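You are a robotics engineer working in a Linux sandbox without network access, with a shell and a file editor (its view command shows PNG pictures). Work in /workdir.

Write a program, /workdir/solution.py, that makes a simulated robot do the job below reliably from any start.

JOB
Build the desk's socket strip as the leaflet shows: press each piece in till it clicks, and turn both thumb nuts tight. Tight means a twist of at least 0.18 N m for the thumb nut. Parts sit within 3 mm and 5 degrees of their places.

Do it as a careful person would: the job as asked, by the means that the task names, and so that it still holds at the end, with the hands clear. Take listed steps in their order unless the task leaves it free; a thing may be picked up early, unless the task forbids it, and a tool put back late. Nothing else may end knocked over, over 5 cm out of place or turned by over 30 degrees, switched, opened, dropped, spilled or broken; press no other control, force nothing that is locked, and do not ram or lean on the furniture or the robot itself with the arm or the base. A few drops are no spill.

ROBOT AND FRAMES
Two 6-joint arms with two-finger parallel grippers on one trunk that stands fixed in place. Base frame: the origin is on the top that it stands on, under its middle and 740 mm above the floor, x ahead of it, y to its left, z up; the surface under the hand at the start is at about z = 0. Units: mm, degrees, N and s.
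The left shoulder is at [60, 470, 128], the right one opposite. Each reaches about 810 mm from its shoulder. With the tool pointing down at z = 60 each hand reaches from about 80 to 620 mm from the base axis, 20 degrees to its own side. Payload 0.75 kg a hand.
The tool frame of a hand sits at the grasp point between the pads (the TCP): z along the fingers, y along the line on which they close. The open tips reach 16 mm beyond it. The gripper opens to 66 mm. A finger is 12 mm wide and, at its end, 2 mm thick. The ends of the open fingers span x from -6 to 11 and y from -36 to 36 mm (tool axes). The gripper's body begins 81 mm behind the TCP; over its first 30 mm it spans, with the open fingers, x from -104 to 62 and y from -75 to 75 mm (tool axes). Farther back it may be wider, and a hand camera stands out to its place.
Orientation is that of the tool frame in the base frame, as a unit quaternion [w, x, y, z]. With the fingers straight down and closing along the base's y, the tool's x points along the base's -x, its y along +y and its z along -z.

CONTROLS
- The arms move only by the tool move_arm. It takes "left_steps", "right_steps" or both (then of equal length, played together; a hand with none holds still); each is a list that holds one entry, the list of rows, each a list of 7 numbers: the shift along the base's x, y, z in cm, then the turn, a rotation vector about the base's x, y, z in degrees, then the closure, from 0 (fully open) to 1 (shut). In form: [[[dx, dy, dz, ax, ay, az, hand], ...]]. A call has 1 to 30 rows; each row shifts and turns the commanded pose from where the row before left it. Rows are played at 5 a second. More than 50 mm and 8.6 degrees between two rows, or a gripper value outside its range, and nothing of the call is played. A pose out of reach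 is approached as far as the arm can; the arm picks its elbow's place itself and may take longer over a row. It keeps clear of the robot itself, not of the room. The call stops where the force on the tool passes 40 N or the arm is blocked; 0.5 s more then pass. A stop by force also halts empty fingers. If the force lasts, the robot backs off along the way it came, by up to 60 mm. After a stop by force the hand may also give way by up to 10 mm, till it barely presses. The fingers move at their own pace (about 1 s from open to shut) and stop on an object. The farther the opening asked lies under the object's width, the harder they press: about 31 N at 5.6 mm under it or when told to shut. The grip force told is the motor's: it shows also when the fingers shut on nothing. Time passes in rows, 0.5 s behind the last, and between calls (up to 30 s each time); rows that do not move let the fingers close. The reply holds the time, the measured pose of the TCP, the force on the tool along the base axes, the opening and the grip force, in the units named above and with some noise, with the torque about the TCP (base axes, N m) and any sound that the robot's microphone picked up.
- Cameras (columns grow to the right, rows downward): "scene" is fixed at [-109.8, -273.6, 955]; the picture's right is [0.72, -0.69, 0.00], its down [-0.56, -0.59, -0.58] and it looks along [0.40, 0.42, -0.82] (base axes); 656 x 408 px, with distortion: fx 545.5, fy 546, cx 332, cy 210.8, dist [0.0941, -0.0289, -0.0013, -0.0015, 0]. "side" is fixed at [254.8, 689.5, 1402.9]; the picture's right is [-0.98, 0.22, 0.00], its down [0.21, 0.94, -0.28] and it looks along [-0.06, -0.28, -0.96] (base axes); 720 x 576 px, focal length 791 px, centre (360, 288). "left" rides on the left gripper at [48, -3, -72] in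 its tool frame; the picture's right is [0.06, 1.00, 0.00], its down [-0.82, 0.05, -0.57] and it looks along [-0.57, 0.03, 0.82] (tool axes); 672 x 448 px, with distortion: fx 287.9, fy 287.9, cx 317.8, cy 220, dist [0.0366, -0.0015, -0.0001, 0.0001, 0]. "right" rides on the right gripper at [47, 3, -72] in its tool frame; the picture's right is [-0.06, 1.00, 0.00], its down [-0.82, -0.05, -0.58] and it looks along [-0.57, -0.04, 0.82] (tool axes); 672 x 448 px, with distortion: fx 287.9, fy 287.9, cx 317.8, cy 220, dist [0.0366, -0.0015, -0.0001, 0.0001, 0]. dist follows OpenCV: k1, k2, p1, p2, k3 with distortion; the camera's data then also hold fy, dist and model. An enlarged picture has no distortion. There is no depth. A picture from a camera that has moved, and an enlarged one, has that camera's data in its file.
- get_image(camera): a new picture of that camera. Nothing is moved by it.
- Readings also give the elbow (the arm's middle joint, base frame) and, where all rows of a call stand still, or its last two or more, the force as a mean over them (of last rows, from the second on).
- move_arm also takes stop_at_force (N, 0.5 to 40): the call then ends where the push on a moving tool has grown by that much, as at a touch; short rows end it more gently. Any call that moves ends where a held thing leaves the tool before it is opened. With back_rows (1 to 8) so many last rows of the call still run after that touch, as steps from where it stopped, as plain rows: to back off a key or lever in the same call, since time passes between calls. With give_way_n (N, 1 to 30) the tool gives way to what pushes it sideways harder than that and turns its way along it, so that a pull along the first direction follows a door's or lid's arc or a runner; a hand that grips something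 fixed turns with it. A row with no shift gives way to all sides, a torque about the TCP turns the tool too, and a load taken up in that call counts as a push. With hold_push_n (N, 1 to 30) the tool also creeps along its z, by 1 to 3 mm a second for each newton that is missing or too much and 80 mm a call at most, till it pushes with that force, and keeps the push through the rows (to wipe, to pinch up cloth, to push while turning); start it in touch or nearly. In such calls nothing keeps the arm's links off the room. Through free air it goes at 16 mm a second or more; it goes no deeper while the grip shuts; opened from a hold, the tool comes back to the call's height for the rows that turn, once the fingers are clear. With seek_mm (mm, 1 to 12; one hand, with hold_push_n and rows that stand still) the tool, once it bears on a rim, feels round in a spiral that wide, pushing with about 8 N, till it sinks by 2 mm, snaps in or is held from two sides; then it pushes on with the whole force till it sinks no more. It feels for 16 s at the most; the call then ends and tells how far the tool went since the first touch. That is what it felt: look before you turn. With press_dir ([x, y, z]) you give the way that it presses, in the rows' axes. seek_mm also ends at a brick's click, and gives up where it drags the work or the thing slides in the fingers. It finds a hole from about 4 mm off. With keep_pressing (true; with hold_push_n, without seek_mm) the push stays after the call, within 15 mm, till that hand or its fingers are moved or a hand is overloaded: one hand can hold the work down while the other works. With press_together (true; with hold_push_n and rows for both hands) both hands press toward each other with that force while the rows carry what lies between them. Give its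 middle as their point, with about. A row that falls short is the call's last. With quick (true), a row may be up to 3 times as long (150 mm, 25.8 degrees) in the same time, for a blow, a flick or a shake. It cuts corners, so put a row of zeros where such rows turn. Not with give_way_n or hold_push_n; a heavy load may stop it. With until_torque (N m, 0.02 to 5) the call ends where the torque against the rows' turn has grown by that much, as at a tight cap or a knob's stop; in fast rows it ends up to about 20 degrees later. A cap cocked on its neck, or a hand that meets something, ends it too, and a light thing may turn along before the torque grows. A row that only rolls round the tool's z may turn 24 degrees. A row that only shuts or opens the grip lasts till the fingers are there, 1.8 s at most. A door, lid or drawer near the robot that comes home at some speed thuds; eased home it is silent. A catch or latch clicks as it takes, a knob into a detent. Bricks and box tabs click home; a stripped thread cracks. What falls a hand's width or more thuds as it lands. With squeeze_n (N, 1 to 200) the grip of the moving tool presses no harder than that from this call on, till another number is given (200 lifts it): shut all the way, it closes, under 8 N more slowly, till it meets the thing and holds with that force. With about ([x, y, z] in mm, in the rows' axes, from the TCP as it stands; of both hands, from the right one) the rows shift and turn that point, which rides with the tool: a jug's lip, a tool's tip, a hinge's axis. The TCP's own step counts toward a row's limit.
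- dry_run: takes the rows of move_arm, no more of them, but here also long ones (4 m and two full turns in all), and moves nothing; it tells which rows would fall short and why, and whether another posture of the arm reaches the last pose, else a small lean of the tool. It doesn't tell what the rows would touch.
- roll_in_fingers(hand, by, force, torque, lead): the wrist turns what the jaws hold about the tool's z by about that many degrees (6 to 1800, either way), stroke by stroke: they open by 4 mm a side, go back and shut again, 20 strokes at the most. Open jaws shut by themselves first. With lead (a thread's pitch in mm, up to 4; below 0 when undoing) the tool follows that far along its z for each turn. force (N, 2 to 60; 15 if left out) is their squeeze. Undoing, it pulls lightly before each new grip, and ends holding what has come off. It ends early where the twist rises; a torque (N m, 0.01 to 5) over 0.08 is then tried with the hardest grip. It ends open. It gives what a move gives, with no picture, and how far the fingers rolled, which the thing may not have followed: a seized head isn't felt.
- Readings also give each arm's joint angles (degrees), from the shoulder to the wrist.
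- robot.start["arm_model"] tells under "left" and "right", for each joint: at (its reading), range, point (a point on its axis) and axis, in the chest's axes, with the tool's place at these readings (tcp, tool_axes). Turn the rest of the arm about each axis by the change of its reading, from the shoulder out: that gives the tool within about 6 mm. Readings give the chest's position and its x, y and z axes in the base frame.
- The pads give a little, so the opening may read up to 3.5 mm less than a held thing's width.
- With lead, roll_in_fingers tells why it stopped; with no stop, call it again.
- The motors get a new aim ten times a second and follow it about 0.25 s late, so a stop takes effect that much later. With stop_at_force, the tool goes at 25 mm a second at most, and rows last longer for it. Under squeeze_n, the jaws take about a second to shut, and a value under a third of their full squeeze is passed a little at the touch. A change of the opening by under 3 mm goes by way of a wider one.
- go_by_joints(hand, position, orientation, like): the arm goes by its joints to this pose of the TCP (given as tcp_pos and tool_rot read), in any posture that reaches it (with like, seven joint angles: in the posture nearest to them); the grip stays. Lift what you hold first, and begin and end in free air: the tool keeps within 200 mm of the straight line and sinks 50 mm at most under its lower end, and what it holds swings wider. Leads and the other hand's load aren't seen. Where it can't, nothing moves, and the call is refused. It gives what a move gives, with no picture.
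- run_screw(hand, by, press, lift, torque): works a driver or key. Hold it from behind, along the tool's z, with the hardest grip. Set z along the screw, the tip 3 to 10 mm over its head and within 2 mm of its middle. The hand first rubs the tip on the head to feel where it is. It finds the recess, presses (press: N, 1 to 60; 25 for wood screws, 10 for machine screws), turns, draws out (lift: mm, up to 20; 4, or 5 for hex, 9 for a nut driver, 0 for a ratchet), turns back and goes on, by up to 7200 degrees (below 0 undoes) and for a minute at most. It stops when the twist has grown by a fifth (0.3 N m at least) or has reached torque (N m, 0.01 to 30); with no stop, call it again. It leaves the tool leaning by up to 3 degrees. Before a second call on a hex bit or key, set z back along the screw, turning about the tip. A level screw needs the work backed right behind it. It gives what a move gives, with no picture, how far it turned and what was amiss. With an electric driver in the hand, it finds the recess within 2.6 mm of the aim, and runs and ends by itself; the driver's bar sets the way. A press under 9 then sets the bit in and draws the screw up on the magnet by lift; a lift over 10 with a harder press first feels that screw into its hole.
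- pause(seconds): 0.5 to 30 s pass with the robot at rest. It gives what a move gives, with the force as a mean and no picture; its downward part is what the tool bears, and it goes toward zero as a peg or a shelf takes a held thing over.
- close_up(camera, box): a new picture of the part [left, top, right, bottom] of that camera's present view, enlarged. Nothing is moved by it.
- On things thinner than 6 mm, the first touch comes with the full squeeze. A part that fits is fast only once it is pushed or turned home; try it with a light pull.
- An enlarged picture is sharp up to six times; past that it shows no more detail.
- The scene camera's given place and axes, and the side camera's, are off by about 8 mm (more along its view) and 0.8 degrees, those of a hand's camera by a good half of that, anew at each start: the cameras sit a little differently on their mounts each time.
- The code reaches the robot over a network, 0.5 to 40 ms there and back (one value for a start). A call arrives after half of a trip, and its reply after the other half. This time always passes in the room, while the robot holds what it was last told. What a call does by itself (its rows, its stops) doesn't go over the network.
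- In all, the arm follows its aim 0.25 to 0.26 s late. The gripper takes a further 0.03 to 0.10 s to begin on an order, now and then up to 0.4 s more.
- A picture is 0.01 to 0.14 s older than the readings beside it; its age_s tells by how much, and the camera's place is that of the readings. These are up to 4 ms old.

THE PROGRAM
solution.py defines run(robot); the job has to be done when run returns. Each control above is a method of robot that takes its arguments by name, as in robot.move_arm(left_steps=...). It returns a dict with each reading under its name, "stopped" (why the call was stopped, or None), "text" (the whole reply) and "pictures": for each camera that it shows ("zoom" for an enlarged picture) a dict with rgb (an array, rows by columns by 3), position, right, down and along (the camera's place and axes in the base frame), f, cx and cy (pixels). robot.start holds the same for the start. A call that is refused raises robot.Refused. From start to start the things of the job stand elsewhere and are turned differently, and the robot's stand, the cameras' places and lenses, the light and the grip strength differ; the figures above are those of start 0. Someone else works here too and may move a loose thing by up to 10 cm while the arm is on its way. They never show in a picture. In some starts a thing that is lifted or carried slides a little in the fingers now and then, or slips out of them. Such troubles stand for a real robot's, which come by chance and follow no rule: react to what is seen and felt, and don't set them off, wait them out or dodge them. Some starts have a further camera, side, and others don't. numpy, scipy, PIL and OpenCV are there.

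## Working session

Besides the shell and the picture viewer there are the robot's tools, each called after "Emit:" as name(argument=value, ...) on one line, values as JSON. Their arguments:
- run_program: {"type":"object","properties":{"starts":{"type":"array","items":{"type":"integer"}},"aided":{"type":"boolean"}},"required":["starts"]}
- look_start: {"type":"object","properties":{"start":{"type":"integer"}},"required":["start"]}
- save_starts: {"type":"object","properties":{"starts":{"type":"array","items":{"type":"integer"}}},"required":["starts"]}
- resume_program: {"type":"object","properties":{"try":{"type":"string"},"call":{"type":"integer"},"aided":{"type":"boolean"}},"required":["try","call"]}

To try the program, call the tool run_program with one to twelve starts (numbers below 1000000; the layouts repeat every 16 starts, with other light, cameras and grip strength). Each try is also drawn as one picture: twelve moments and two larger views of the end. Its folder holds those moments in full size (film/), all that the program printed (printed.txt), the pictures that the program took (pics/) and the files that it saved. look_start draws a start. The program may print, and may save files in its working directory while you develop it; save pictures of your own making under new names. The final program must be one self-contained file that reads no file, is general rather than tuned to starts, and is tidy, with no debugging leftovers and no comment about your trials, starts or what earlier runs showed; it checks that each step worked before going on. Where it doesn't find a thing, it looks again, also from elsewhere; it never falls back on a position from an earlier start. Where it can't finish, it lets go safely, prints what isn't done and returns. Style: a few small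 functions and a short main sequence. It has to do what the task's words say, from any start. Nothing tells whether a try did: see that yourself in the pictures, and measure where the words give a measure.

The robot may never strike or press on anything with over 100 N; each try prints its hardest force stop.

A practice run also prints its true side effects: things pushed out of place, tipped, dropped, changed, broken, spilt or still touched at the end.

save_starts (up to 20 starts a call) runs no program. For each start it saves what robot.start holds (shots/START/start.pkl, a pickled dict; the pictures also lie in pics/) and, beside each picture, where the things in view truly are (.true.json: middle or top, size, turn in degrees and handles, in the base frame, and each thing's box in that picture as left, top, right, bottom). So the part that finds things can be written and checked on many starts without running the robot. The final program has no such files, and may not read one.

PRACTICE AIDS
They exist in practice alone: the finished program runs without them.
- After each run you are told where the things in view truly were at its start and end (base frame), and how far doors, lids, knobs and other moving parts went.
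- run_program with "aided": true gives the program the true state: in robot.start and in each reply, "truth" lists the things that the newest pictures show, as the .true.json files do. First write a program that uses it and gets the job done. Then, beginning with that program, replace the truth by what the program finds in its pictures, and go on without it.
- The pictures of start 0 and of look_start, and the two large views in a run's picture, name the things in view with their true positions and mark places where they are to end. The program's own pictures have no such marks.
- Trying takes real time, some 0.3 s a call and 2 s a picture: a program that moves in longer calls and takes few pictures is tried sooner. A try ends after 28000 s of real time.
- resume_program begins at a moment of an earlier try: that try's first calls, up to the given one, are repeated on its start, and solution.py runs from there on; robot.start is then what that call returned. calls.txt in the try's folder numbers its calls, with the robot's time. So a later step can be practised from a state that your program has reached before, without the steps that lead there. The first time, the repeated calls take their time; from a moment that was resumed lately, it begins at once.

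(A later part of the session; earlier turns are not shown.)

```bash
cd /workdir; cat src/c_vis.py src/d_arm.py
```

```text
# ---------------------------------------------------------------- fitting shapes to a picture

class View:
    """An undistorted picture, the camera's pose, and the (shape, pose) pairs that may hide things."""

    def __init__(self, picture, camera, blockers=()):
        self.camera, self.blockers = camera, blockers
        self.focal, self.centre = picture["f"], np.array([picture["cx"], picture["cy"]]) - 0.5
        self.size = np.array(picture["rgb"].shape[1::-1])
        logs = np.log(cv2.GaussianBlur(picture["rgb"].astype(np.float32), (0, 0), 0.7) + 8)
        self.tone = cv2.transform(logs, np.float32([[1 / 3, 1 / 3, 1 / 3], [1, -1, 0], [0.5, 0.5, -1]]))

    def project(self, points):
        local = (points - self.camera[:3, 3]) @ self.camera[:3, :3]
        return local[..., :2] / np.maximum(local[..., 2:], 1) * self.focal + self.centre

    def pixel(self, points):
        """How many mm a pixel spans at these points."""
        return np.maximum((points - self.camera[:3, 3]) @ self.camera[:3, 2], 1) / self.focal

    def onto(self, points, z):
        """Where the rays through these points meet the level z, as x and y."""
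        eye = self.camera[:3, 3]
        return eye[:2] + (points - eye)[:, :2] * (eye[2] - z) / np.maximum(eye[2] - points[:, 2:], 10)

    def read(self, pixels):
        pixels = np.atleast_2d(pixels[..., 0]).astype(np.float32), np.atleast_2d(pixels[..., 1]).astype(np.float32)
        return cv2.remap(self.tone, *pixels, cv2.INTER_LINEAR, borderMode=cv2.BORDER_REPLICATE)

    def sees(self, points):
        pixels, eye = self.project(points), self.camera[:3, 3]
        seen = ((pixels > 4) & (pixels < self.size - 5)).all(1)
        for shape, at in self.blockers:
            rays, middle = unit(points - eye), at[:3, 3] - eye
            near = seen & (middle @ middle - (rays @ middle) ** 2 < shape.radius ** 2)
            if near.any():
                seen[near] = ~shape.hides(apply(inv(at), points[near]), apply(inv(at), eye)[0])
        return seen

    def motion(self, points, about):
        """How the points' pixels move with each number of a step of the thing at `about`."""
        slopes = (self.project(points) - self.centre) / self.focal
        axes = self.camera[:3, :3].T
        shifts = (axes[:2] - slopes[..., None] * axes[2]) / self.pixel(points)[:, None, None]
        return np.concatenate([shifts, np.radians(np.cross((points - about[:3, 3])[:, None], shifts))], 2)


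def likeness(tone, colour):
    """From 0 to 1, how well tones relative to the table's suit a colour."""
    low, high = np.float32(COLOURS[colour]).T
    softness = np.float32([0.15, 0.012, 0.02]) + np.float32([0, 0.1, 0.1]) * np.minimum(abs(low), abs(high))
    outside = np.maximum(np.maximum(low - tone, tone - high), 0) / softness
    return np.exp(-0.5 * np.einsum("...i,...i", outside, outside))


def edges_seen(view, shape, at):
    """The visible edge points of a shape and their directions, both in its own frame, and their share."""
    eye = apply(inv(at), view.camera[:3, 3])[0]
    edges = shape.edges
    first, second = (((eye - edges[:, :3]) * edges[:, k:k + 3]).sum(1) > 0 for k in (6, 9))
    edges = edges[np.where(edges[:, 12] > 0, first != second, first | second)]
    outward = unit(np.cross(edges[:, 3:6], eye - edges[:, :3]))
    outward *= np.sign((outward * (edges[:, 6:9] + edges[:, 9:12])).sum(1))[:, None]
    points = edges[:, :3] + outward * edges[:, 12:]
    seen = view.sees(apply(at, points))
    share = seen.sum() / max(len(seen), 1)
    seen[seen] = ~shape.hides(points[seen], eye)
    return points[seen], edges[seen, 3:6], share


def skin_seen(view, shape, at, squarely=False):
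    """The pixels and colours of the visible skin, if so asked without what is seen at a glancing angle."""
    eye, points = apply(inv(at), view.camera[:3, 3])[0], shape.skin[:, :3]
    seen = view.sees(apply(at, points))
    if squarely:
        seen &= shape.distance(points) - shape.distance(points + unit(points - eye)) > 0.2
    seen[seen] = ~shape.hides(points[seen], eye)
    return view.project(apply(at, points[seen])), shape.skin[seen, 3].astype(int)


def edge_normals(view, points, directions, at):
    pixels = view.project(apply(at, points))
    along = unit(view.project(apply(at, points + 0.1 * directions)) - pixels)
    return pixels, np.c_[-along[:, 1], along[:, 0]]


def edge_maps(tone):
    """For eight directions across an edge, how much each pixel stands out as lying on such an edge."""
    dx, dy = cv2.Sobel(tone, -1, 1, 0, scale=1 / 8), cv2.Sobel(tone, -1, 0, 1, scale=1 / 8)
    xx, xy, yy = (np.einsum("ijk,ijk->ij", a, b) for a, b in ((dx, dx), (dx, dy), (dy, dy)))
    total = xx + yy + 1e-9
    strength = total / (total + 0.035 ** 2)
    maps = []
    for angle in np.arange(8) * np.pi / 8:
        c, s = np.float32([np.cos(angle), np.sin(angle)])
        edge = strength * ((c * c * xx + 2 * c * s * xy + s * s * yy) / total) ** 4
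        maps.append(cv2.GaussianBlur(edge, (0, 0), 0.8) - 0.7 * cv2.GaussianBlur(edge, (0, 0), 3.5))
    return maps


def sweep(view, shape, guesses, doubt, cell):
    """Slides each guess across the picture. Gives (merit, guess, best place for it), best first."""
    drawn = [(at, *edges_seen(view, shape, at)[:2]) for at in guesses]
    drawn = [(at, points, *edge_normals(view, points, ways, at)) for at, points, ways in drawn if len(points) > 9]
    if not drawn:
        return []
    middle = apply(drawn[0][0], drawn[0][1].mean(0))
    scale = min(1.0, view.pixel(middle)[0] / cell)
    motion = view.motion(middle, drawn[0][0])[0]
    reach = int(np.clip(2.5 * scale * np.linalg.eigvalsh(motion @ doubt @ motion.T)[-1] ** 0.5, 3, 45))
    tone = cv2.resize(view.tone, None, fx=scale, fy=scale, interpolation=cv2.INTER_AREA)
    tone = cv2.copyMakeBorder(tone, *[reach + 8] * 4, cv2.BORDER_REPLICATE)
    covered = np.concatenate([item[2] for item in drawn]) * scale
    corner, end = covered.min(0).astype(int), covered.max(0).astype(int) + 2 * reach + 17
    tone = tone[corner[1]:end[1], corner[0]:end[0]]
    used = np.unique(shape.skin[:, 3]).astype(int)
    maps = np.array(edge_maps(tone) + [likeness(tone, list(COLOURS)[index]) for index in used])
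    windows = np.lib.stride_tricks.sliding_window_view(maps, (2 * reach + 1,) * 2, (1, 2))

    def total(pixels, layers, most):
        every = len(pixels) // most + 1
        spots = np.rint((pixels[::every] + 0.5) * scale + 7.5 - corner).astype(int)
        spots = spots.clip(0, np.array(windows.shape[2:0:-1]) - 1)
        return windows[layers[::every], spots[:, 1], spots[:, 0]].sum(0) / max(len(spots), 1)

    results = []
    for at, points, pixels, normals in drawn:
        merit = total(pixels, np.rint(np.arctan2(normals[:, 1], normals[:, 0]) * 8 / np.pi).astype(int) % 8, 250)
        spots, colours = skin_seen(view, shape, at)
        merit = merit * (len(points) / len(drawn[0][1])) ** 0.5 + 0.2 * total(spots, 8 + used.searchsorted(colours), 40)
        anchor, moved = points.mean(0), at
        aim = view.project(apply(at, anchor))[0] + (np.array(cv2.minMaxLoc(merit)[3]) - reach) / scale
        for _ in range(2):
            motion = view.motion(apply(moved, anchor), moved)[0]
            miss = aim - view.project(apply(moved, anchor))[0]
            moved = nudge(moved, doubt @ motion.T @ np.linalg.solve(motion @ doubt @ motion.T, miss))
        results.append((merit.max(), at, moved))
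    return sorted(results, key=lambda result: -result[0])


def crossings(view, pixels, normals, reach):
    """Sharp steps of tone across each edge point: how far off they lie, and how clear they are."""
    across = pixels[:, None] + np.arange(-reach - 5, reach + 6)[:, None] * normals[:, None]
    along = normals[:, None, ::-1] * [1.5, -1.5]
    profile = view.read(across) + view.read(across + along) + view.read(across - along)
    slope = norm(profile[:, 2:] - profile[:, :-2], axis=2) / 6
    before, peak, after = slope[:, 3:-5], slope[:, 4:-4], slope[:, 5:-3]
    sharp = np.maximum(peak - 0.8 * np.minimum(slope[:, :-8], slope[:, 8:]), 0)
    offsets = np.arange(-reach, reach + 1) + 0.5 * (before - after) / np.minimum(before - 2 * peak + after, -1e-9)
    return offsets, np.where((peak >= before) & (peak > after), sharp / (sharp + 0.015), 0) ** 2


class Fit:
    """A shape drawn onto the edges of a picture, starting at `start`, for a prior (guess, doubt)."""

    def __init__(self, view, shape, guess, doubt, start, cell):
        self.guess, self.doubt, self.pose = guess, doubt, start
        self.score, self.colour, self.shaded, self.merit = 0, 0, 0, -np.inf
        for coarseness in (1, 0.7, 0.45, 0.3, 0.15, 0, 0):
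            if coarseness in (1, 0.3):
                points, directions, self.share = edges_seen(view, shape, self.pose)
            if len(points) < 10:
                return
            pixels, normals = edge_normals(view, points, directions, self.pose)
            pixel = view.pixel(apply(self.pose, points))
            width = np.maximum(0.8, np.maximum(0.32, 1.3 * coarseness * np.maximum(cell, pixel)) / pixel)
            offsets, clear = crossings(view, pixels, normals, min(30, int(2.5 * width.max()) + 1))
            motion = np.einsum("ni,nij->nj", normals, view.motion(apply(self.pose, points), self.pose))
            step, strain = np.zeros(6), inv(doubt) @ step_to(self.pose, guess)
            for _ in range(3):
                votes = clear * np.exp(-0.5 * ((offsets - (motion @ step)[:, None]) / width[:, None]) ** 2)
                pull = motion / ((votes.sum(1) + 0.1) * width ** 2 * (1 + len(points) / 100))[:, None]
                self.weight = pull.T @ (motion * votes.sum(1)[:, None])
                step = np.linalg.solve(self.weight + inv(doubt), pull.T @ (votes * offsets).sum(1) - strain)
            self.pose = nudge(self.pose, step)
        spots, colours = skin_seen(view, shape, self.pose, squarely=True)
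        tones = view.read(spots)[0] if len(spots) else np.zeros((1, 3))
        suits = np.concatenate([likeness(tones[colours == k], list(COLOURS)[k]) for k in set(colours)] or [[1]])
        self.colour, self.shaded, self.light = suits.mean(), (suits ** 0.2).mean(), np.percentile(tones[:, 0], 80)
        rays = unit(points - apply(inv(self.pose), view.camera[:3, 3]))
        lengths = np.minimum(norm(np.cross(directions, rays), axis=1) / 0.7, 1)  # edges seen end on count for little
        self.score = np.average(np.minimum(1.4 * votes.max(1), 1), weights=lengths)
        step = step_to(self.pose, guess)
        surprise = np.log1p(step @ inv(doubt) @ step / 10) * (3 if shape.repeats else 1)
        self.size = lengths.sum() ** 0.5
        self.merit = (self.score + 0.4 * self.colour - 0.65) * self.size - surprise


def locate(view, shape, guesses, doubt, tries=3):
    """The best fit of a shape near any of the guesses, or None if the view shows none of them."""
    cell = min(3.0, shape.radius / 22)
    starts = []
    for _, guess, moved in sweep(view, shape, guesses, doubt, cell):
        if len(starts) < tries and all(abs(apply(moved, shape.corners) - apply(other, shape.corners)).max() > 3 * cell
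                                       for _, other in starts):
            starts.append((guess, moved))
    fits = [Fit(view, shape, guess, doubt, moved, cell) for guess, moved in starts]
    best = max(fits, key=lambda fit: fit.merit, default=None)
    if best and shape.repeats and doubt[0, 0] + doubt[1, 1] > 100:
        fits += [Fit(view, shape, best.guess, doubt, best.pose @ shift(x), cell) for x in (-shape.repeats, shape.repeats)]
    return max(fits, key=lambda fit: fit.merit, default=None)


# ---------------------------------------------------------------- the arms

class Trouble(Exception):
    """A step did not go as planned."""


class Arm:
    """One arm. `joints` are as the motors tell them; tool poses are the true ones, as far as known."""

    LIMITS = np.array([[-150, -80, 16, -165, 16, -168], [150, 76, 138, 165, 120, 168]])
    # What the readings may be off by: per joint, per joint and load, and from posture to posture.
    DOUBT = spread(1.5, 1.5, 1.5, 3, 3, 2, 0.01, 1, 2, 2, 2, 0.01, 1.2, 1.2, 1.2, 0.5, 0.5, 0.3)

    def __init__(self, robot, side):
        self.robot, self.side = robot, side
        model = robot.start["arm_model"][side]
        points = np.array([model["point"][1], model["point"][3], model["point"][5], model["tcp"]])
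        self.shoulder = points[0] + robot.start["chest position"]
        self.links = norm(np.diff(points, axis=0), axis=1)
        self.errors, self.play = np.zeros(18), np.zeros(6)
        self.closure, self.held, self.grasp, self.width, self.pickup, self.misses = 0.0, None, None, 0, None, 0
        self.mount, self.table_tone, self.clicks = np.eye(4), None, 0
        self.take(robot.start)
        self.last_look = self.joints
        self.lens = View(robot.start["pictures"][side], self.camera_in_tool(robot.start["pictures"][side]))
        self.mounted = self.find_mount()

    def chain(self, joints):
        """The frames of the six joints; the last one is the tool's."""
        frames = [pose(place=self.shoulder)]
        lengths = 0, 0, self.links[0], self.links[1], 0, self.links[2]
        for axis, length, angle in zip("zyyzyz", lengths, np.moveaxis(joints, -1, 0)):
            frames.append(frames[-1] @ shift(z=length) @ turn(axis, angle))
        return frames[1:]

    def solve(self, tool):
        """The joint angles for a tool pose, or for an array of them."""
        upper, fore, hand = self.links
        x, y, z = np.moveaxis(tool[..., :3, 3] - hand * tool[..., :3, 2] - self.shoulder, -1, 0)
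        elbow = np.arccos(np.clip((x * x + y * y + z * z - upper ** 2 - fore ** 2) / (2 * upper * fore), -1, 1))
        lean = np.arctan2(np.hypot(x, y), z) - np.arctan2(fore * np.sin(elbow), upper + fore * np.cos(elbow))
        base = np.arctan2(y, x)
        rest = turn("y", -np.degrees(lean + elbow)) @ turn("z", -np.degrees(base)) @ tool
        wrist = (np.arctan2(rest[..., 1, 2], rest[..., 0, 2]), np.radians(tilt(rest)),
                 np.arctan2(rest[..., 2, 1], -rest[..., 2, 0]))
        return np.degrees(np.stack([base, lean, elbow, *wrist], -1))

    def effects(self, joints):
        """How each of the errors moves the tool in this posture."""
        frames = np.array(self.chain(joints))
        axes, origins = frames[range(6), :3, [2, 1, 1, 2, 1, 2]], frames[:, :3, 3]
        moves = np.c_[np.radians(np.cross(axes, origins[5] - origins)), axes].T
        loads = np.cross(axes, apply(frames[5], [0, 0, -120]) - origins)[:, 2] / 300
        return np.c_[moves, moves * loads, np.eye(6)]

    def tool_at(self, joints):
        return nudge(self.chain(joints)[5], self.effects(joints) @ self.errors)

    def joints_for(self, tool):
        joints = self.solve(tool)
        for _ in range(3):
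            joints = self.solve(nudge(tool, -self.effects(joints) @ self.errors))
        return joints

    @property
    def tool(self):
        return self.tool_at(self.joints)

    def take(self, reply):
        """Takes in the readings of a reply."""
        w, x, y, z = reply[self.side + "_tool_rot"]
        self.reading = pose(Rotation.from_quat([x, y, z, w]).as_matrix(), reply[self.side + "_tcp_pos"])
        self.joints, self.gap = self.solve(self.reading), reply[self.side + "_finger_gap"]
        self.force = np.array(reply[self.side + "_contact_force"])
        self.twist = -self.reading[:3, 2] @ reply[self.side + "_wrist_torque"]
        heard = str(reply.get("heard"))
        self.clicks += ("snap" in heard or "click" in heard) - ("pop" in heard)
        if reply.get("stopped"):
            self.play = np.zeros(6)
        return reply

    def camera_in_tool(self, picture):
        axes = Rotation.from_matrix(np.c_[picture["right"], picture["down"], picture["along"]]).as_matrix()
        return self.mount @ inv(self.reading) @ pose(axes, picture["position"])

    def photograph(self, points=None):
        """A picture enlarged on these points of the tool frame, and the camera's pose in that frame."""
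        corner, size = np.zeros(2), self.lens.size
        if points is not None:
            pixels = self.lens.project(points).clip(0, size)
            size = size * np.clip((np.ptp(pixels, axis=0) / size).max(), 0.2, 1)
            corner = ((pixels.min(0) + pixels.max(0) - size) / 2).clip(0, self.lens.size - size)
        reply = self.robot.close_up(camera=self.side, box=[int(n) for n in (*corner, *(corner + size))])
        return reply["pictures"]["zoom"], self.camera_in_tool(reply["pictures"]["zoom"])

    def find_mount(self):
        """Works out from the open fingers in the picture where the camera really sits."""
        view = View(*self.photograph())
        guesses = [pose(place=view.camera[:3, 2] * depth) for depth in range(-15, 16, 3)]
        fit = locate(view, fingers(66), guesses, spread(6, 6, 6, 0.2, 0.2, 0.2))
        if fit and fit.score > 0.8:
            self.mount, self.lens.camera = inv(fit.pose), inv(fit.pose) @ self.lens.camera
        return bool(fit and fit.score > 0.8)

    def send(self, steps, **options):
        rows = [[*(step[:3] / 10).tolist(), *step[3:].tolist(), self.closure] for step in steps]
        return self.take(self.robot.move_arm(**{self.side + "_steps": [rows]}, **options))

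    def aim(self, joints):
        """The pose to ask for, so that the joints come to rest at these angles despite their friction."""
        out = 0.0028 * norm(self.chain(joints)[4][:2, 3] - self.shoulder[:2])
        return self.chain(joints + self.play * [0.12, 0.75 * out, 0.2, 0.2, 0.15, 0.1] - [0, out, 0, 0, 0, 0])[5]

    def follow(self, path, **options):
        """Moves through a list of postures, one a row. Raises Trouble if the arm is stopped."""
        steps, last, aim = [], self.joints, self.aim(self.joints)
        for joints in path:
            self.play = np.clip(self.play + (joints - last) / 0.02, -1, 1)
            last, before, aim = joints, aim, self.aim(joints)
            step = step_to(aim, before)
            pieces = int(max(norm(step[:3]) / 49, norm(step[3:]) / 8.5)) + 1
            steps += [step / pieces] * pieces
        steps.append(np.zeros(6))
        for first in range(0, len(steps), 30):
            reply = self.send(steps[first:first + 30], **options)
            if reply["stopped"]:
                raise Trouble(f"the {self.side} arm was stopped: {reply['stopped']}")
        if "out of reach" in reply["text"] and norm(step_to(self.chain(last)[5], self.reading)) > 6:
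            raise Trouble(f"the {self.side} arm fell short")

    def glide(self, *goals, pace=12, **options):
        """Moves the tool in straight lines, `pace` mm a row."""
        path, start = [], self.tool
        for goal in goals:
            step = step_to(goal, start)
            count = int(max(norm(step[:3]) / pace, norm(step[3:]) / 5)) + 1
            path += [self.joints_for(nudge(start, step * (k + 1) / count)) for k in range(count)]
            start = goal
        if (abs(np.diff([self.joints] + path, axis=0)) > 40).any():
            raise Trouble(f"the {self.side} wrist cannot follow")
        self.follow(path, **options)

    def inch(self, goal, within=0.7):
        """Closes in on a pose from above, in steps that the joints' friction lets through without overshoot.

        Ends when the pads, or the corners of what is held, have got there, or at a touch. Gives the distance left.
        """
        marks = apply(inv(self.grasp), self.held.shape.corners) if self.held else rect(0, self.gap) @ np.eye(2, 3) + PAD
        drop, force = max(self.tool[2, 3] - goal[2, 3], 0) + 8, self.force
        for _ in range(12):
            miss, step = apply(goal, marks) - apply(self.tool, marks), step_to(goal, self.tool)
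            if norm(miss[:, :2], axis=1).max() < within and step[2] > -1.2 or norm(self.force - force) > 12:
                break
            step[2] = np.clip(step[2], -min(drop, 4), 0)
            drop += step[2]
            if self.send([step / max(1, norm(step[:2]) / 8, norm(step[3:]) / 4)])["stopped"]:
                raise Trouble(f"the {self.side} arm was stopped")
        return norm(step_to(goal, self.tool)[:3])

    def roll(self, angle, pace, **options):
        """Turns the last joint alone, `pace` degrees a row. Gives the reason if that ends early."""
        count = int(abs(angle) / pace) + 1
        step = np.r_[0, 0, 0, self.aim(self.joints)[:3, 2] * angle / count]
        return self.send([step] * count + [np.zeros(6)], **options)["stopped"]

    def grip(self, gap, wait=True):
        self.closure = float(np.clip(1 - gap / 66, 0, 1))
        if wait:
            self.send([np.zeros(6)] * 2)

    def press(self, force, **options):
        """Presses straight down, and then takes the load off again."""
        self.send([np.zeros(6)] * 15, hold_push_n=force, press_dir=[0, 0, -1], **options)
        self.send([np.zeros(6)] * 10, hold_push_n=1, press_dir=[0, 0, -1])

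    def ease(self, tools):
        """How awkward tool poses are for this arm; infinite where it cannot take them."""
        joints = self.solve(tools) - self.errors[:6]
        margin = np.minimum(joints - self.LIMITS[0], self.LIMITS[1] - joints)
        body = hand_balls(66)[:15]
        lowest = (tools[..., 2, :3] @ body[:, :3].T + tools[..., 2, 3:] - body[:, 3]).min(-1)
        cost = 3 * np.exp(-abs(margin) / 10).sum(-1) + ((180 - tilt(tools)) / 25) ** 2 + 6 * np.exp(-abs(lowest) / 8)
        return np.where((margin.min(-1) > 0) & (lowest > 4), cost, np.inf)
```

```bash
cd /workdir; cat src/e_scene.py src/f_plan.py src/g_look.py
```

```text
# ---------------------------------------------------------------- where everything is

FLAT = spread(10, 10, 0.2, 0.1, 0.1, 4)  # the doubt about a thing newly seen on the table
LOOSE = spread(6, 6, 8, 5, 5, 5)  # and about one that may lie askew
STIRRED = spread(4, 4, 0, 0, 0, 3)  # how far a thing may have gone since it was last seen
TABLE = np.stack(np.meshgrid(np.arange(0, 720, 3.0), np.arange(-360, 660, 3.0)), -1)


def convincing(fit, expected=True):
    """Whether a fit shows its thing. Where the thing is expected, shade and glare may spoil its colour."""
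    if fit is None:
        return False
    colour = fit.shaded if expected else fit.colour
    return fit.score > 0.45 and colour > (0.3 if expected and fit.score > 0.7 else 0.45) and fit.score + 0.4 * colour > 0.8


@lru_cache(None)
def stencil(thing, angle):
    """Weights over the table's cells: for the thing's footprint, and against a band around it."""
    half = int(thing.shape.radius / 3) + 7
    inside = np.zeros((2 * half + 1,) * 2, np.uint8)
    for corners in thing.shape.pieces:
        outline = apply(turn("z", angle) @ thing.rests[0], corners)[:, :2] / 3 + half
        cv2.fillConvexPoly(inside, cv2.convexHull(np.int32(outline.round())), 1)
    around = abs(cv2.distanceTransform(1 - inside, cv2.DIST_L2, 3) - 3.5) < 2
    return np.float32(inside / inside.sum() - 0.9 * around / around.sum())


def likely_places(view, thing):
    """Where the view has patches of the thing's colour and size: how good each is, its x and y, and its turn."""
    grid = level(TABLE.reshape(-1, 2), min(thing.lying(thing.rests[0])[2, 3] * 1.5, 20))
    pixels = view.project(grid).reshape(TABLE.shape)
    suits = likeness(view.read(pixels), thing.colour) * ((pixels > 0) & (pixels < view.size)).all(2)
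    for shape, at in view.blockers:
        for corners in shape.pieces:
            outline = view.onto(apply(at, corners), grid[0, 2])
            cv2.fillConvexPoly(suits, cv2.convexHull(np.int32((outline - TABLE[0, 0]) / 3)), 0)
    angles = range(0, 180, 5 if thing.long else 180)
    responses = np.array([cv2.filter2D(suits, -1, stencil(thing, angle)) for angle in angles])
    steepness = unit(view.camera[:3, 3] - grid)[:, 2].reshape(suits.shape)
    best = responses.max(0) * np.clip((steepness - 0.5) / 0.4, 0, 1)
    for _ in range(3):
        _, value, _, (column, row) = cv2.minMaxLoc(best)
        if value > 0.12:
            yield value, *TABLE[row, column], angles[responses[:, row, column].argmax()]
        cv2.circle(best, (column, row), min(int(thing.shape.radius / 3) + 2, 15), 0, -1)


class Scene:
    """The things and both arms' errors, kept together in one Kalman filter that the pictures feed."""

    def __init__(self, robot):
        self.arms = [Arm(robot, "left"), Arm(robot, "right")]
        self.active, self.surveys, self.oriented = None, 0, False
        self.trough, self.block = Thing("trough", trough_shape(), "slate"), Thing("block", block_shape(), "wood")
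        self.parts = job_parts()
        self.things = [self.block, self.trough] + self.parts
        self.fixtures = [(robot_shape(), np.eye(4))]
        self.unknown = [(unknown_room(), np.eye(4))]
        self.slots = {arm: slice(18 * k, 18 * k + 18) for k, arm in enumerate(self.arms)}
        self.slots.update({thing: slice(36 + 6 * k, 42 + 6 * k) for k, thing in enumerate(self.things)})
        self.doubt = np.zeros((36 + 6 * len(self.things),) * 2)
        for arm in self.arms:
            self.doubt[self.slots[arm], self.slots[arm]] = Arm.DOUBT

    def obstacles(self, *but):
        return self.fixtures + [(thing.shape, thing.pose) for thing in self.things
                                if thing.pose is not None and thing not in but]

    def spare_room(self, thing, points):
        return np.min([shape.distance(apply(inv(at), points)) for shape, at in self.obstacles(thing)], axis=0)

    def perch(self, thing, x, y):
        """About where the middle of a thing is that fell at this place."""
        column = np.array([x, y, 0]) + np.outer(range(0, 100, 4), UP)
        return column[(np.minimum(self.spare_room(thing, column), column[:, 2]) > min(thing.shape.radius / 2, 18)).argmax()]

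    def neighbours(self, thing):
        return [other for other in self.things if other.pose is not None and other is not thing
                and other.shape.distance(apply(inv(other.pose), thing.pose[:3, 3])) < 70]

    def put(self, thing, at, doubt=FLAT):
        """Starts anew with where a thing is."""
        slot = self.slots[thing]
        self.doubt[slot], self.doubt[:, slot] = 0, 0
        self.doubt[slot, slot], thing.pose, thing.missing = doubt, at, False

    def settle(self, part):
        """Makes a fitted part one with the trough."""
        self.trough.shape.add(part.shape, part.seat)
        part.seats[:] = [other for other in part.seats if norm((other - part.seat)[:2, 3]) > 5]
        part.pose, part.missing, part.fitted = None, False, True

    def snap(self, arm, points=None):
        """A view from the arm's camera, enlarged on the given points."""
        arm.mounted = arm.mounted or arm.gap > 65 and arm.find_mount()
        view = View(*arm.photograph(None if points is None else apply(inv(arm.tool), points)))
        view.arm, view.joints, view.in_tool, view.gap = arm, arm.joints, view.camera, round(arm.gap) - 1
        if arm.table_tone is None:
            self.face(view, None)
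            grid = level(TABLE[::5, ::5].reshape(-1, 2), 0)
            arm.table_tone = np.median(view.read(view.project(grid[view.sees(grid)]))[0], axis=0)
        view.tone -= arm.table_tone
        return view

    def face(self, view, thing):
        """Brings the view's camera up to date, and lists what may hide the thing from it."""
        arm = view.arm
        if arm.last_look is not view.joints:
            kept = np.ones(len(self.doubt))
            slack = np.arange(12, 18) + self.slots[arm].start
            kept[slack] = np.exp(-0.05 - norm(view.joints - arm.last_look) / 40)
            self.doubt *= np.outer(kept, kept)
            self.doubt[slack, slack] += (1 - kept[slack] ** 2) * np.diag(Arm.DOUBT)[12:]
            arm.errors[12:] *= kept[slack]
            arm.last_look = view.joints
        view.tool = arm.tool_at(view.joints)
        view.camera = view.tool @ view.in_tool
        view.blockers = self.obstacles(thing) + [(fingers(view.gap), view.tool)]
        if arm.held not in (None, thing):
            view.blockers.append((arm.held.shape, view.tool @ inv(arm.grasp)))

    def relation(self, view, place, thing=None):
        """How the filter's numbers move a thing at this place, as the view's camera sees it."""
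        carry = np.eye(6)
        carry[:3, 3:] = np.radians(np.cross(np.eye(3), place - view.tool[:3, 3])).T
        relation = np.zeros((6, len(self.doubt)))
        relation[:, self.slots[view.arm]] = -carry @ view.arm.effects(view.joints)
        if thing:
            relation[:, self.slots[thing]] = np.eye(6)
        return relation

    def learn(self, view, thing, fit):
        """Takes in a fit. One that disagrees with the filter means that the thing has moved."""
        slot, relation = self.slots[thing], self.relation(view, thing.pose[:3, 3], thing)
        seen = step_to(fit.pose, thing.pose)
        evidence = (fit.weight + inv(fit.doubt)) @ seen
        for moved in (0.003, 1):
            self.doubt[slot, slot] += moved * STIRRED
            prior = relation @ self.doubt @ relation.T
            posterior = inv(fit.weight + inv(prior))
            if evidence @ (seen - posterior @ evidence) < 12:
                break
        gain = self.doubt @ relation.T @ inv(prior)
        change = gain @ posterior @ evidence
        self.doubt -= gain @ (prior - posterior) @ gain.T
        self.doubt = (self.doubt + self.doubt.T) / 2
        for each in self.arms:
            each.errors += change[self.slots[each]]
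        for each in self.things:
            if each.pose is not None:
                each.pose = nudge(each.pose, change[self.slots[each]])

    def track(self, view, thing):
        """Looks for a thing where it was. Tells whether it is there, or None if the view cannot show it."""
        self.face(view, thing)
        points, _, share = edges_seen(view, thing.shape, thing.pose)
        if (len(points) < 25 if thing.long else share < 0.6) or view.pixel(apply(thing.pose, points)).mean() > 1.8:
            return None
        relation = self.relation(view, thing.pose[:3, 3], thing)
        doubt = relation @ self.doubt @ relation.T + STIRRED
        span = min(2 * doubt[5, 5] ** 0.5, 12) * (thing.turns <= 4 or 20 < tilt(thing.pose) < 160)
        angles = np.linspace(-span, span, 2 * int(span * thing.shape.radius / 300) + 1 + 2 * (span > 0))
        guesses = np.array([nudge(thing.pose, [0, 0, 0, 0, 0, angle]) for angle in sorted(angles, key=abs)])
        fits = [locate(view, thing.shape, guesses @ each, doubt) for each in thing.lookalikes()]
        fit = max(filter(convincing, fits), key=lambda fit: (fit.merit + 0.4 * (fit is fits[0])) * fit.size, default=None)
        if not fit:
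            thing.missing = thing.missing or bool(share > 0.8)
            return False
        if fit is not fits[0]:
            self.put(thing, fit.guess, LOOSE if thing.tumbled else FLAT)
        thing.missing = False
        thing.lights, thing.merit = thing.lights + [fit.light], thing.merit + fit.merit
        self.learn(view, thing, fit)
        return True

    def fits_near(self, view, thing, x, y, angle):
        """Fits of the thing, lying on the table near this place."""
        self.face(view, thing)
        relation = self.relation(view, np.array([x, y, 0]))
        doubt = relation @ self.doubt @ relation.T + spread(7, 7, 0.2, 0.1, 0.1, 5)
        for rest in thing.rests if thing.tumbled else thing.rests[:1]:
            angles = np.arange(0, 360 / (1 if 45 < tilt(rest) < 135 else thing.turns), 7.5)
            if thing.long:
                angles = angle + np.arange(-4, 5, 2)
            yield locate(view, thing.shape, shift(x, y) @ turn("z", angles) @ thing.lying(rest), doubt)

    def sightings(self, thing, views):
        """Fits of a thing all over the views: flat on the table, and if it fell, askew or on top of other things.

        Each comes with its view, and with the pose and the doubt to go on from.
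        """
        places, tried = [], []
        for view in views:
            self.face(view, thing)
            places += [(value, view, place) for value, *place in likely_places(view, thing)]
        for _, view, place in sorted(places, key=lambda item: -item[0]):
            if len(tried) < 10 and sum(norm(np.subtract(place[:2], other)) < 30 for other in tried) < 2:
                tried.append(place[:2])
                yield from ((fit, view, fit.guess, FLAT) for fit in self.fits_near(view, thing, *place) if fit)
        if thing.tumbled and thing.pose is not None:
            along = [] if thing.long else apply(self.trough.pose, between([-210, 0, 0], [210, 0, 0], 60))[:, :2]
            for x, y in sorted([thing.pose[:2, 3], *tried[:3], *along], key=lambda xy: norm(xy - thing.pose[:2, 3]))[:7]:
                spot = self.perch(thing, x, y)
                view = min(views, key=lambda view: norm(view.project(spot) - view.centre) + 200 * view.pixel(spot[None])[0])
                self.face(view, thing)
                fit = locate(view, thing.shape, pose(place=spot) @ thing.any_way(), spread(25, 25, 12, 8, 8, 8), 8)
                if fit:
                    fit.merit -= 0.5
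                    yield fit, view, fit.pose, LOOSE

    def confirm(self, thing, at, doubt, views):
        """Puts a thing at a pose. Gives how many more views show it there than not."""
        self.put(thing, at, doubt)
        thing.lights, thing.merit = [], 0
        votes = [self.track(view, thing) for view in views[:None if thing.long else 5]]
        thing.missing = False
        return votes.count(True) - votes.count(False) if self.spare_room(thing, thing.pose[None, :3, 3]) > -2 else -1

    def regain_trough(self, views):
        """Looks for the trough where it was, and failing that for one with about its heading nearby."""
        trough, last = self.trough, self.trough.pose
        if self.confirm(trough, last, FLAT, views) >= 0:
            return True
        for view in views:
            self.face(view, trough)
            fit = locate(view, trough.shape, last @ turn("z", np.arange(-30, 31, 2)), spread(50, 50, 0.2, 0.1, 0.1, 2))
            if convincing(fit) and self.confirm(trough, fit.pose, FLAT, views) > 1:
                return True
        trough.pose, trough.missing = last, True
        return False

    def find(self, thing, views):
        """Looks all over the views for a thing. It counts as found if most of those that show the place agree."""
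        if thing is self.trough and self.oriented:
            return self.regain_trough(views)
        last, found = thing.pose, []
        for fit, *details in self.sightings(thing, views):
            ruled_out = sum(norm(fit.pose[:3, 3] - place) < 20 for place in thing.refuted) > 1
            if convincing(fit, expected=False) and fit.share > 0.65 and not ruled_out:
                found.append((fit, *details))
                if min(fit.score, fit.colour) > 0.8 and fit.share > 0.9 and not thing.tumbled:
                    break
        for fit, view, at, doubt in sorted(found, key=lambda item: -item[0].merit)[:4]:
            views = sorted(views, key=lambda other: (other is not view, -edges_seen(other, thing.shape, at)[2]))
            if self.confirm(thing, at, doubt, views) > (-1 if min(fit.score, fit.colour) > 0.8 and doubt is FLAT else 0):
                return True
        thing.pose, thing.missing = last, True
        return False

    def study(self, thing, views):
        """Works out from close views how a thing lies that may have landed in any way. Tells whether they show it."""
        last, guesses, trials = thing.pose, [], []
        for view in views:
            guesses += [(fit.merit + 1, fit.guess, FLAT) for fit in self.fits_near(view, thing, *last[:2, 3], 0) if fit]
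            fit = locate(view, thing.shape, pose(place=last[:3, 3]) @ thing.any_way(), 2 * LOOSE, 8)
            guesses += [(fit.merit, fit.pose, LOOSE)] if fit else []
        for _, at, doubt in sorted(guesses, key=lambda guess: -guess[0])[:6]:
            if self.confirm(thing, at, doubt, views) > 0:
                points = apply(thing.pose, np.r_[thing.shape.corners, thing.shape.edges[:, :3]])
                unsupported = abs(np.minimum(self.spare_room(thing, points), points[:, 2]).min())
                trials.append((thing.merit + 2 * (doubt is FLAT) - max(unsupported - 3, 0) / 2, thing.pose, doubt))
        thing.pose = last
        return bool(trials) and self.confirm(thing, *max(trials, key=lambda trial: trial[0])[1:], views) > 0


# ---------------------------------------------------------------- moving without touching anything

def room(scene, arm, tools, gap, ignoring=(), load=None):
    """For each tool pose, how far the hand, the forearm and the points `load` stay from everything else."""
    balls = hand_balls(round(gap))
    if load is not None:
        balls = np.r_[balls, level(load, 0)]
    frames = arm.chain(arm.solve(tools))
    elbow, wrist = frames[2][:, None, :3, 3], frames[4][:, None, :3, 3]
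    forearm = wrist + np.linspace(0.2, 1, 7)[:, None] * (elbow - wrist)
    points = np.concatenate([apply(tools, balls[:, :3]), forearm], 1)
    radii = np.r_[balls[:, 3], [32] * 7] + np.zeros(points.shape[:2])
    free = np.minimum(points[..., 2] - radii + 1, 40)
    for shape, at in scene.obstacles(*ignoring) + scene.unknown:
        corners = apply(at, shape.corners)
        reach = radii[..., None] + 40
        near = ((points > corners.min(0) - reach) & (points < corners.max(0) + reach)).all(2)
        if near.any():
            free[near] = np.minimum(free[near], shape.distance(apply(inv(at), points[near])) - radii[near])
    jutting = [0, 6, 10, 13, 14]
    own = norm(points[:, jutting, None] - forearm[:, None], axis=3) - radii[:, jutting, None] - 25
    return np.minimum(free.min(1), own.min((1, 2)))


def load_points(part, grasp):
    """Points on a held part's edges, in the tool frame."""
    return apply(inv(grasp), np.r_[part.shape.corners, part.shape.edges[::4, :3]])


def raised(arm, tool, height, pull):
    """The posture with the tool lifted to a height, and drawn toward the shoulder as far as that needs."""
    inward = unit((arm.shoulder - tool[:3, 3]) * [1, 1, 0])
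    for extra in range(0, 200, 20):
        joints = arm.joints_for(pose(place=inward * (pull + extra) + UP * max(height - tool[2, 3], 0)) @ tool)
        if joints[2] > 12:
            break
    return np.clip(joints, arm.LIMITS[0] - 4, arm.LIMITS[1] + 4)


def sweep_through(arm, stops):
    """Postures, one a row, that ease from each stop to the next."""
    path = []
    for start, end in zip(stops, stops[1:]):
        step = step_to(arm.chain(end)[5], arm.chain(start)[5])
        count = 1.4 * max(norm(step[:3]) / 38, norm(step[3:]) / 7.5, abs(end - start).max() / 9)
        if count > 0.05:
            shares = (1 - np.cos(np.linspace(0, np.pi, int(count) + 3)[1:])) / 2
            path += list(start + shares[:, None] * (end - start))
    return np.array(path or stops[-1:])


def travel(scene, arm, goal):
    """Takes the tool to a pose in free air, on the lowest way that keeps clear of everything."""
    load = load_points(arm.held, arm.grasp) if arm.held else None
    start, end, best = arm.tool, arm.joints_for(goal), (-np.inf, None)
    for height, pull in [(0, 0)] + [(height, pull) for pull in (0, 80) for height in (90, 120, 160, 220, 300)]:
        stops = [arm.joints, raised(arm, start, height, pull), raised(arm, goal, height, pull), end]
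        path = sweep_through(arm, stops if height else stops[::3])
        checked = np.linspace(np.r_[[arm.joints], path[:-1]], path, 2, endpoint=False, axis=1).reshape(-1, 6)
        tools = np.array([arm.tool_at(joints) for joints in [*checked, end]])
        free = room(scene, arm, tools, max(arm.gap, 66 * (1 - arm.closure)), [arm.held], load)
        need = [free[k] + 0.15 * norm(tools[:, :3, 3] - tools[k, :3, 3], axis=1) - 2 for k in (0, -1)]
        spare = (free - np.minimum(np.minimum(*need), 18)).min()
        best = max(best, (spare, path), key=lambda option: option[0])
        if spare >= 0:
            break
    if best[0] < -8:
        raise Trouble(f"there is no clear way for the {arm.side} hand")
    arm.follow(best[1])


def park(scene, arm):
    """Takes the arm out of the way, over to its own side."""
    goal = pose(place=arm.shoulder + [250, 0, 130]) @ turn("y", 180)
    if norm(goal[:3, 3] - arm.tool[:3, 3]) > 40:
        travel(scene, arm, goal)


def take_turn(scene, arm):
    scene.active = arm
    for other in scene.arms:
        if other is not arm:
            park(scene, other)


def view_from(scene, arm, target, eyes, wide=None, points=None):
    """A picture of the target from the first of these places that the camera can get to, or None.

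    Its long side is laid along `wide` where possible, and it is enlarged on `points`, if these are given.
    """
    ray = pose(place=arm.lens.camera[:3, 3]) @ turn("y", -18)
    for eye in eyes:
        x, y, z = unit(np.subtract(target, eye))
        aimed = pose(place=eye) @ turn("z", np.degrees(np.arctan2(y, x))) @ turn("y", np.degrees(np.arccos(z)))
        tools = aimed @ turn("z", np.arange(0, 360, 15)) @ inv(ray)
        cost = arm.ease(tools) + abs(arm.solve(tools) - arm.joints).max(1) / 40
        cost += 0 if wide is None else 12 * (1 - (tools[:, :3, 1] @ wide) ** 2)
        cost[room(scene, arm, tools, 66) < 20] = np.inf
        if np.isfinite(cost.min()):
            take_turn(scene, arm)
            if not arm.held and room(scene, arm, arm.tool[None], 66) > 3:
                arm.grip(66, wait=False)
            travel(scene, arm, tools[cost.argmin()])
            return scene.snap(arm, points)
    return None


# ---------------------------------------------------------------- looking for things

def overview(scene):
    """Pictures of the whole table from both hands, each time from somewhat other places."""
    views, aside = [], (0, 50, -50)[scene.surveys % 3]
    scene.surveys += 1
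    for arm, lanes in zip(scene.arms[::-1], ((-110,), (130, 420))):
        spots = [(x, y + aside, (0, 1, 0)) for y in lanes for x in (310, 130, 520)[::1 if y < 300 else -1]]
        for x, y, wide in spots + [(300, lanes[0] + 115, (1, 0, 0))]:
            over = np.clip(x + aside, 190, 400), y if wide[1] else arm.shoulder[1] / 2
            eyes = [(over[0] + dx, over[1] + dy, z) for z in (420, 380, 340) for dx in (0, 40, -40) for dy in (0, 60, -60)]
            views.append(view_from(scene, arm, (x, y, 0), eyes, wide))
    return [view for view in views if view]


def leaflet_offset(scene, views):
    """How far left of the block the middle of the big leaflet is. Its paper is bluer than the table."""
    offsets, paper, seen = np.arange(-200, 750, 3), 0, 0
    slope = scene.block.pose[:3, 3] + [(161 + 0.65 * z, y, z) for y in offsets for z in range(26, 98, 12)]
    for view in views:
        scene.face(view, None)
        shown = view.sees(slope).reshape(len(offsets), -1)
        paper += (shown * np.clip(-view.read(view.project(slope))[0, :, 2], 0, 0.07).reshape(shown.shape)).sum(1)
        seen += shown.sum(1)
    return offsets[np.convolve(paper / np.maximum(seen, 1), np.repeat([-1, 1, -1], [10, 141, 10]), "same").argmax()]


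def take_stock(scene, views):
    """Finds what is missing, the long and the brightly coloured things first."""
    order = "block trough frame red green blue yellow switch grey socket black white nut orange".split()
    for thing in sorted(scene.things, key=lambda thing: [word in thing.name for word in order].index(True)):
        if thing.missing and scene.find(thing, views) and thing is scene.block and scene.unknown:
            scene.fixtures.append((furniture_shape(leaflet_offset(scene, views)), pose(place=thing.pose[:3, 3])))
            scene.unknown = []
    for dark, pale in (scene.parts[1:3], scene.parts[:-3:-1]):  # these pairs differ mainly in how light they are
        if not any(part.missing or part.pose is None for part in (dark, pale)) and np.median(dark.lights) > np.median(pale.lights):
            for part, at, lights in ((dark, pale.pose, pale.lights), (pale, dark.pose, dark.lights)):
                scene.put(part, at)
                part.lights = lights


def nearest_first(scene, place):
    return sorted(scene.arms, key=lambda arm: norm(arm.shoulder - place) - 150 * (arm is scene.active))


def look_around(scene, thing, height, size=None):
    """Views from three sides of where a thing was last, enlarged on a cube of this size if one is given."""
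    place, views = thing.pose[:3, 3], []
    points = place + np.r_[level(rect(size, size), -size / 2), level(rect(size, size), size / 2)] if size else None
    for bearing in np.array([0, 120, 240]) + 50 * (scene.surveys + len(thing.refuted)):
        eyes = [place + apply(turn("z", bearing + off), [out, 0, up])[0]
                for out, up in ((130, height), (60, height + 20), (60, height + 70)) for off in (0, 40, -40)]
        tries = (view_from(scene, arm, place, eyes, points=points) for arm in nearest_first(scene, place))
        views.append(next(filter(None, tries), None))
    return [view for view in views if view]


def search(scene, thing):
    """Looks for a thing: around where it was last, and failing that all over the table. If it fell, looks closer."""
    last = thing.pose
    views = [] if last is None else look_around(scene, thing, 255)
    if not (views and scene.find(thing, views)):
        take_stock(scene, overview(scene))
    if thing.missing:
        thing.tumbled, thing.refuted = thing in scene.parts, []
        raise Trouble(f"the {thing.name} was not found")
    if thing.tumbled and not thing.long and not scene.study(thing, look_around(scene, thing, 150, 90)):
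        thing.refute()
        thing.pose = last


def find_yellow_end(scene):
    """Turns the trough's frame so that its x points away from the yellow mark."""
    trough, mark = scene.trough, np.array([[x, -29.3, z] for x in range(-178, -154, 4) for z in (-2, 1, 4)])
    for away, height in ((110, 190), (150, 150), (80, 230)):
        ways = [np.eye(4), turn("z", 180)]
        for way in sorted(ways, key=lambda way: apply(trough.pose @ way, mark)[0, 0]):
            target = apply(trough.pose @ way, mark.mean(0))[0]
            eyes = apply(trough.pose @ way, [(x, -29 - away, height) for x in (-140, -100, -180, -40)])
            views = (view_from(scene, arm, target, eyes) for arm in nearest_first(scene, target))
            view = next(filter(None, views), None)
            if view and scene.track(view, trough):
                scene.face(view, trough)
                points = apply(trough.pose @ way, mark)
                if (likeness(view.read(view.project(points))[0], "yellow") * view.sees(points)).mean() > 0.35:
                    trough.pose, scene.oriented = trough.pose @ way, True
                    return
    raise Trouble("the trough's yellow mark was not seen")
```

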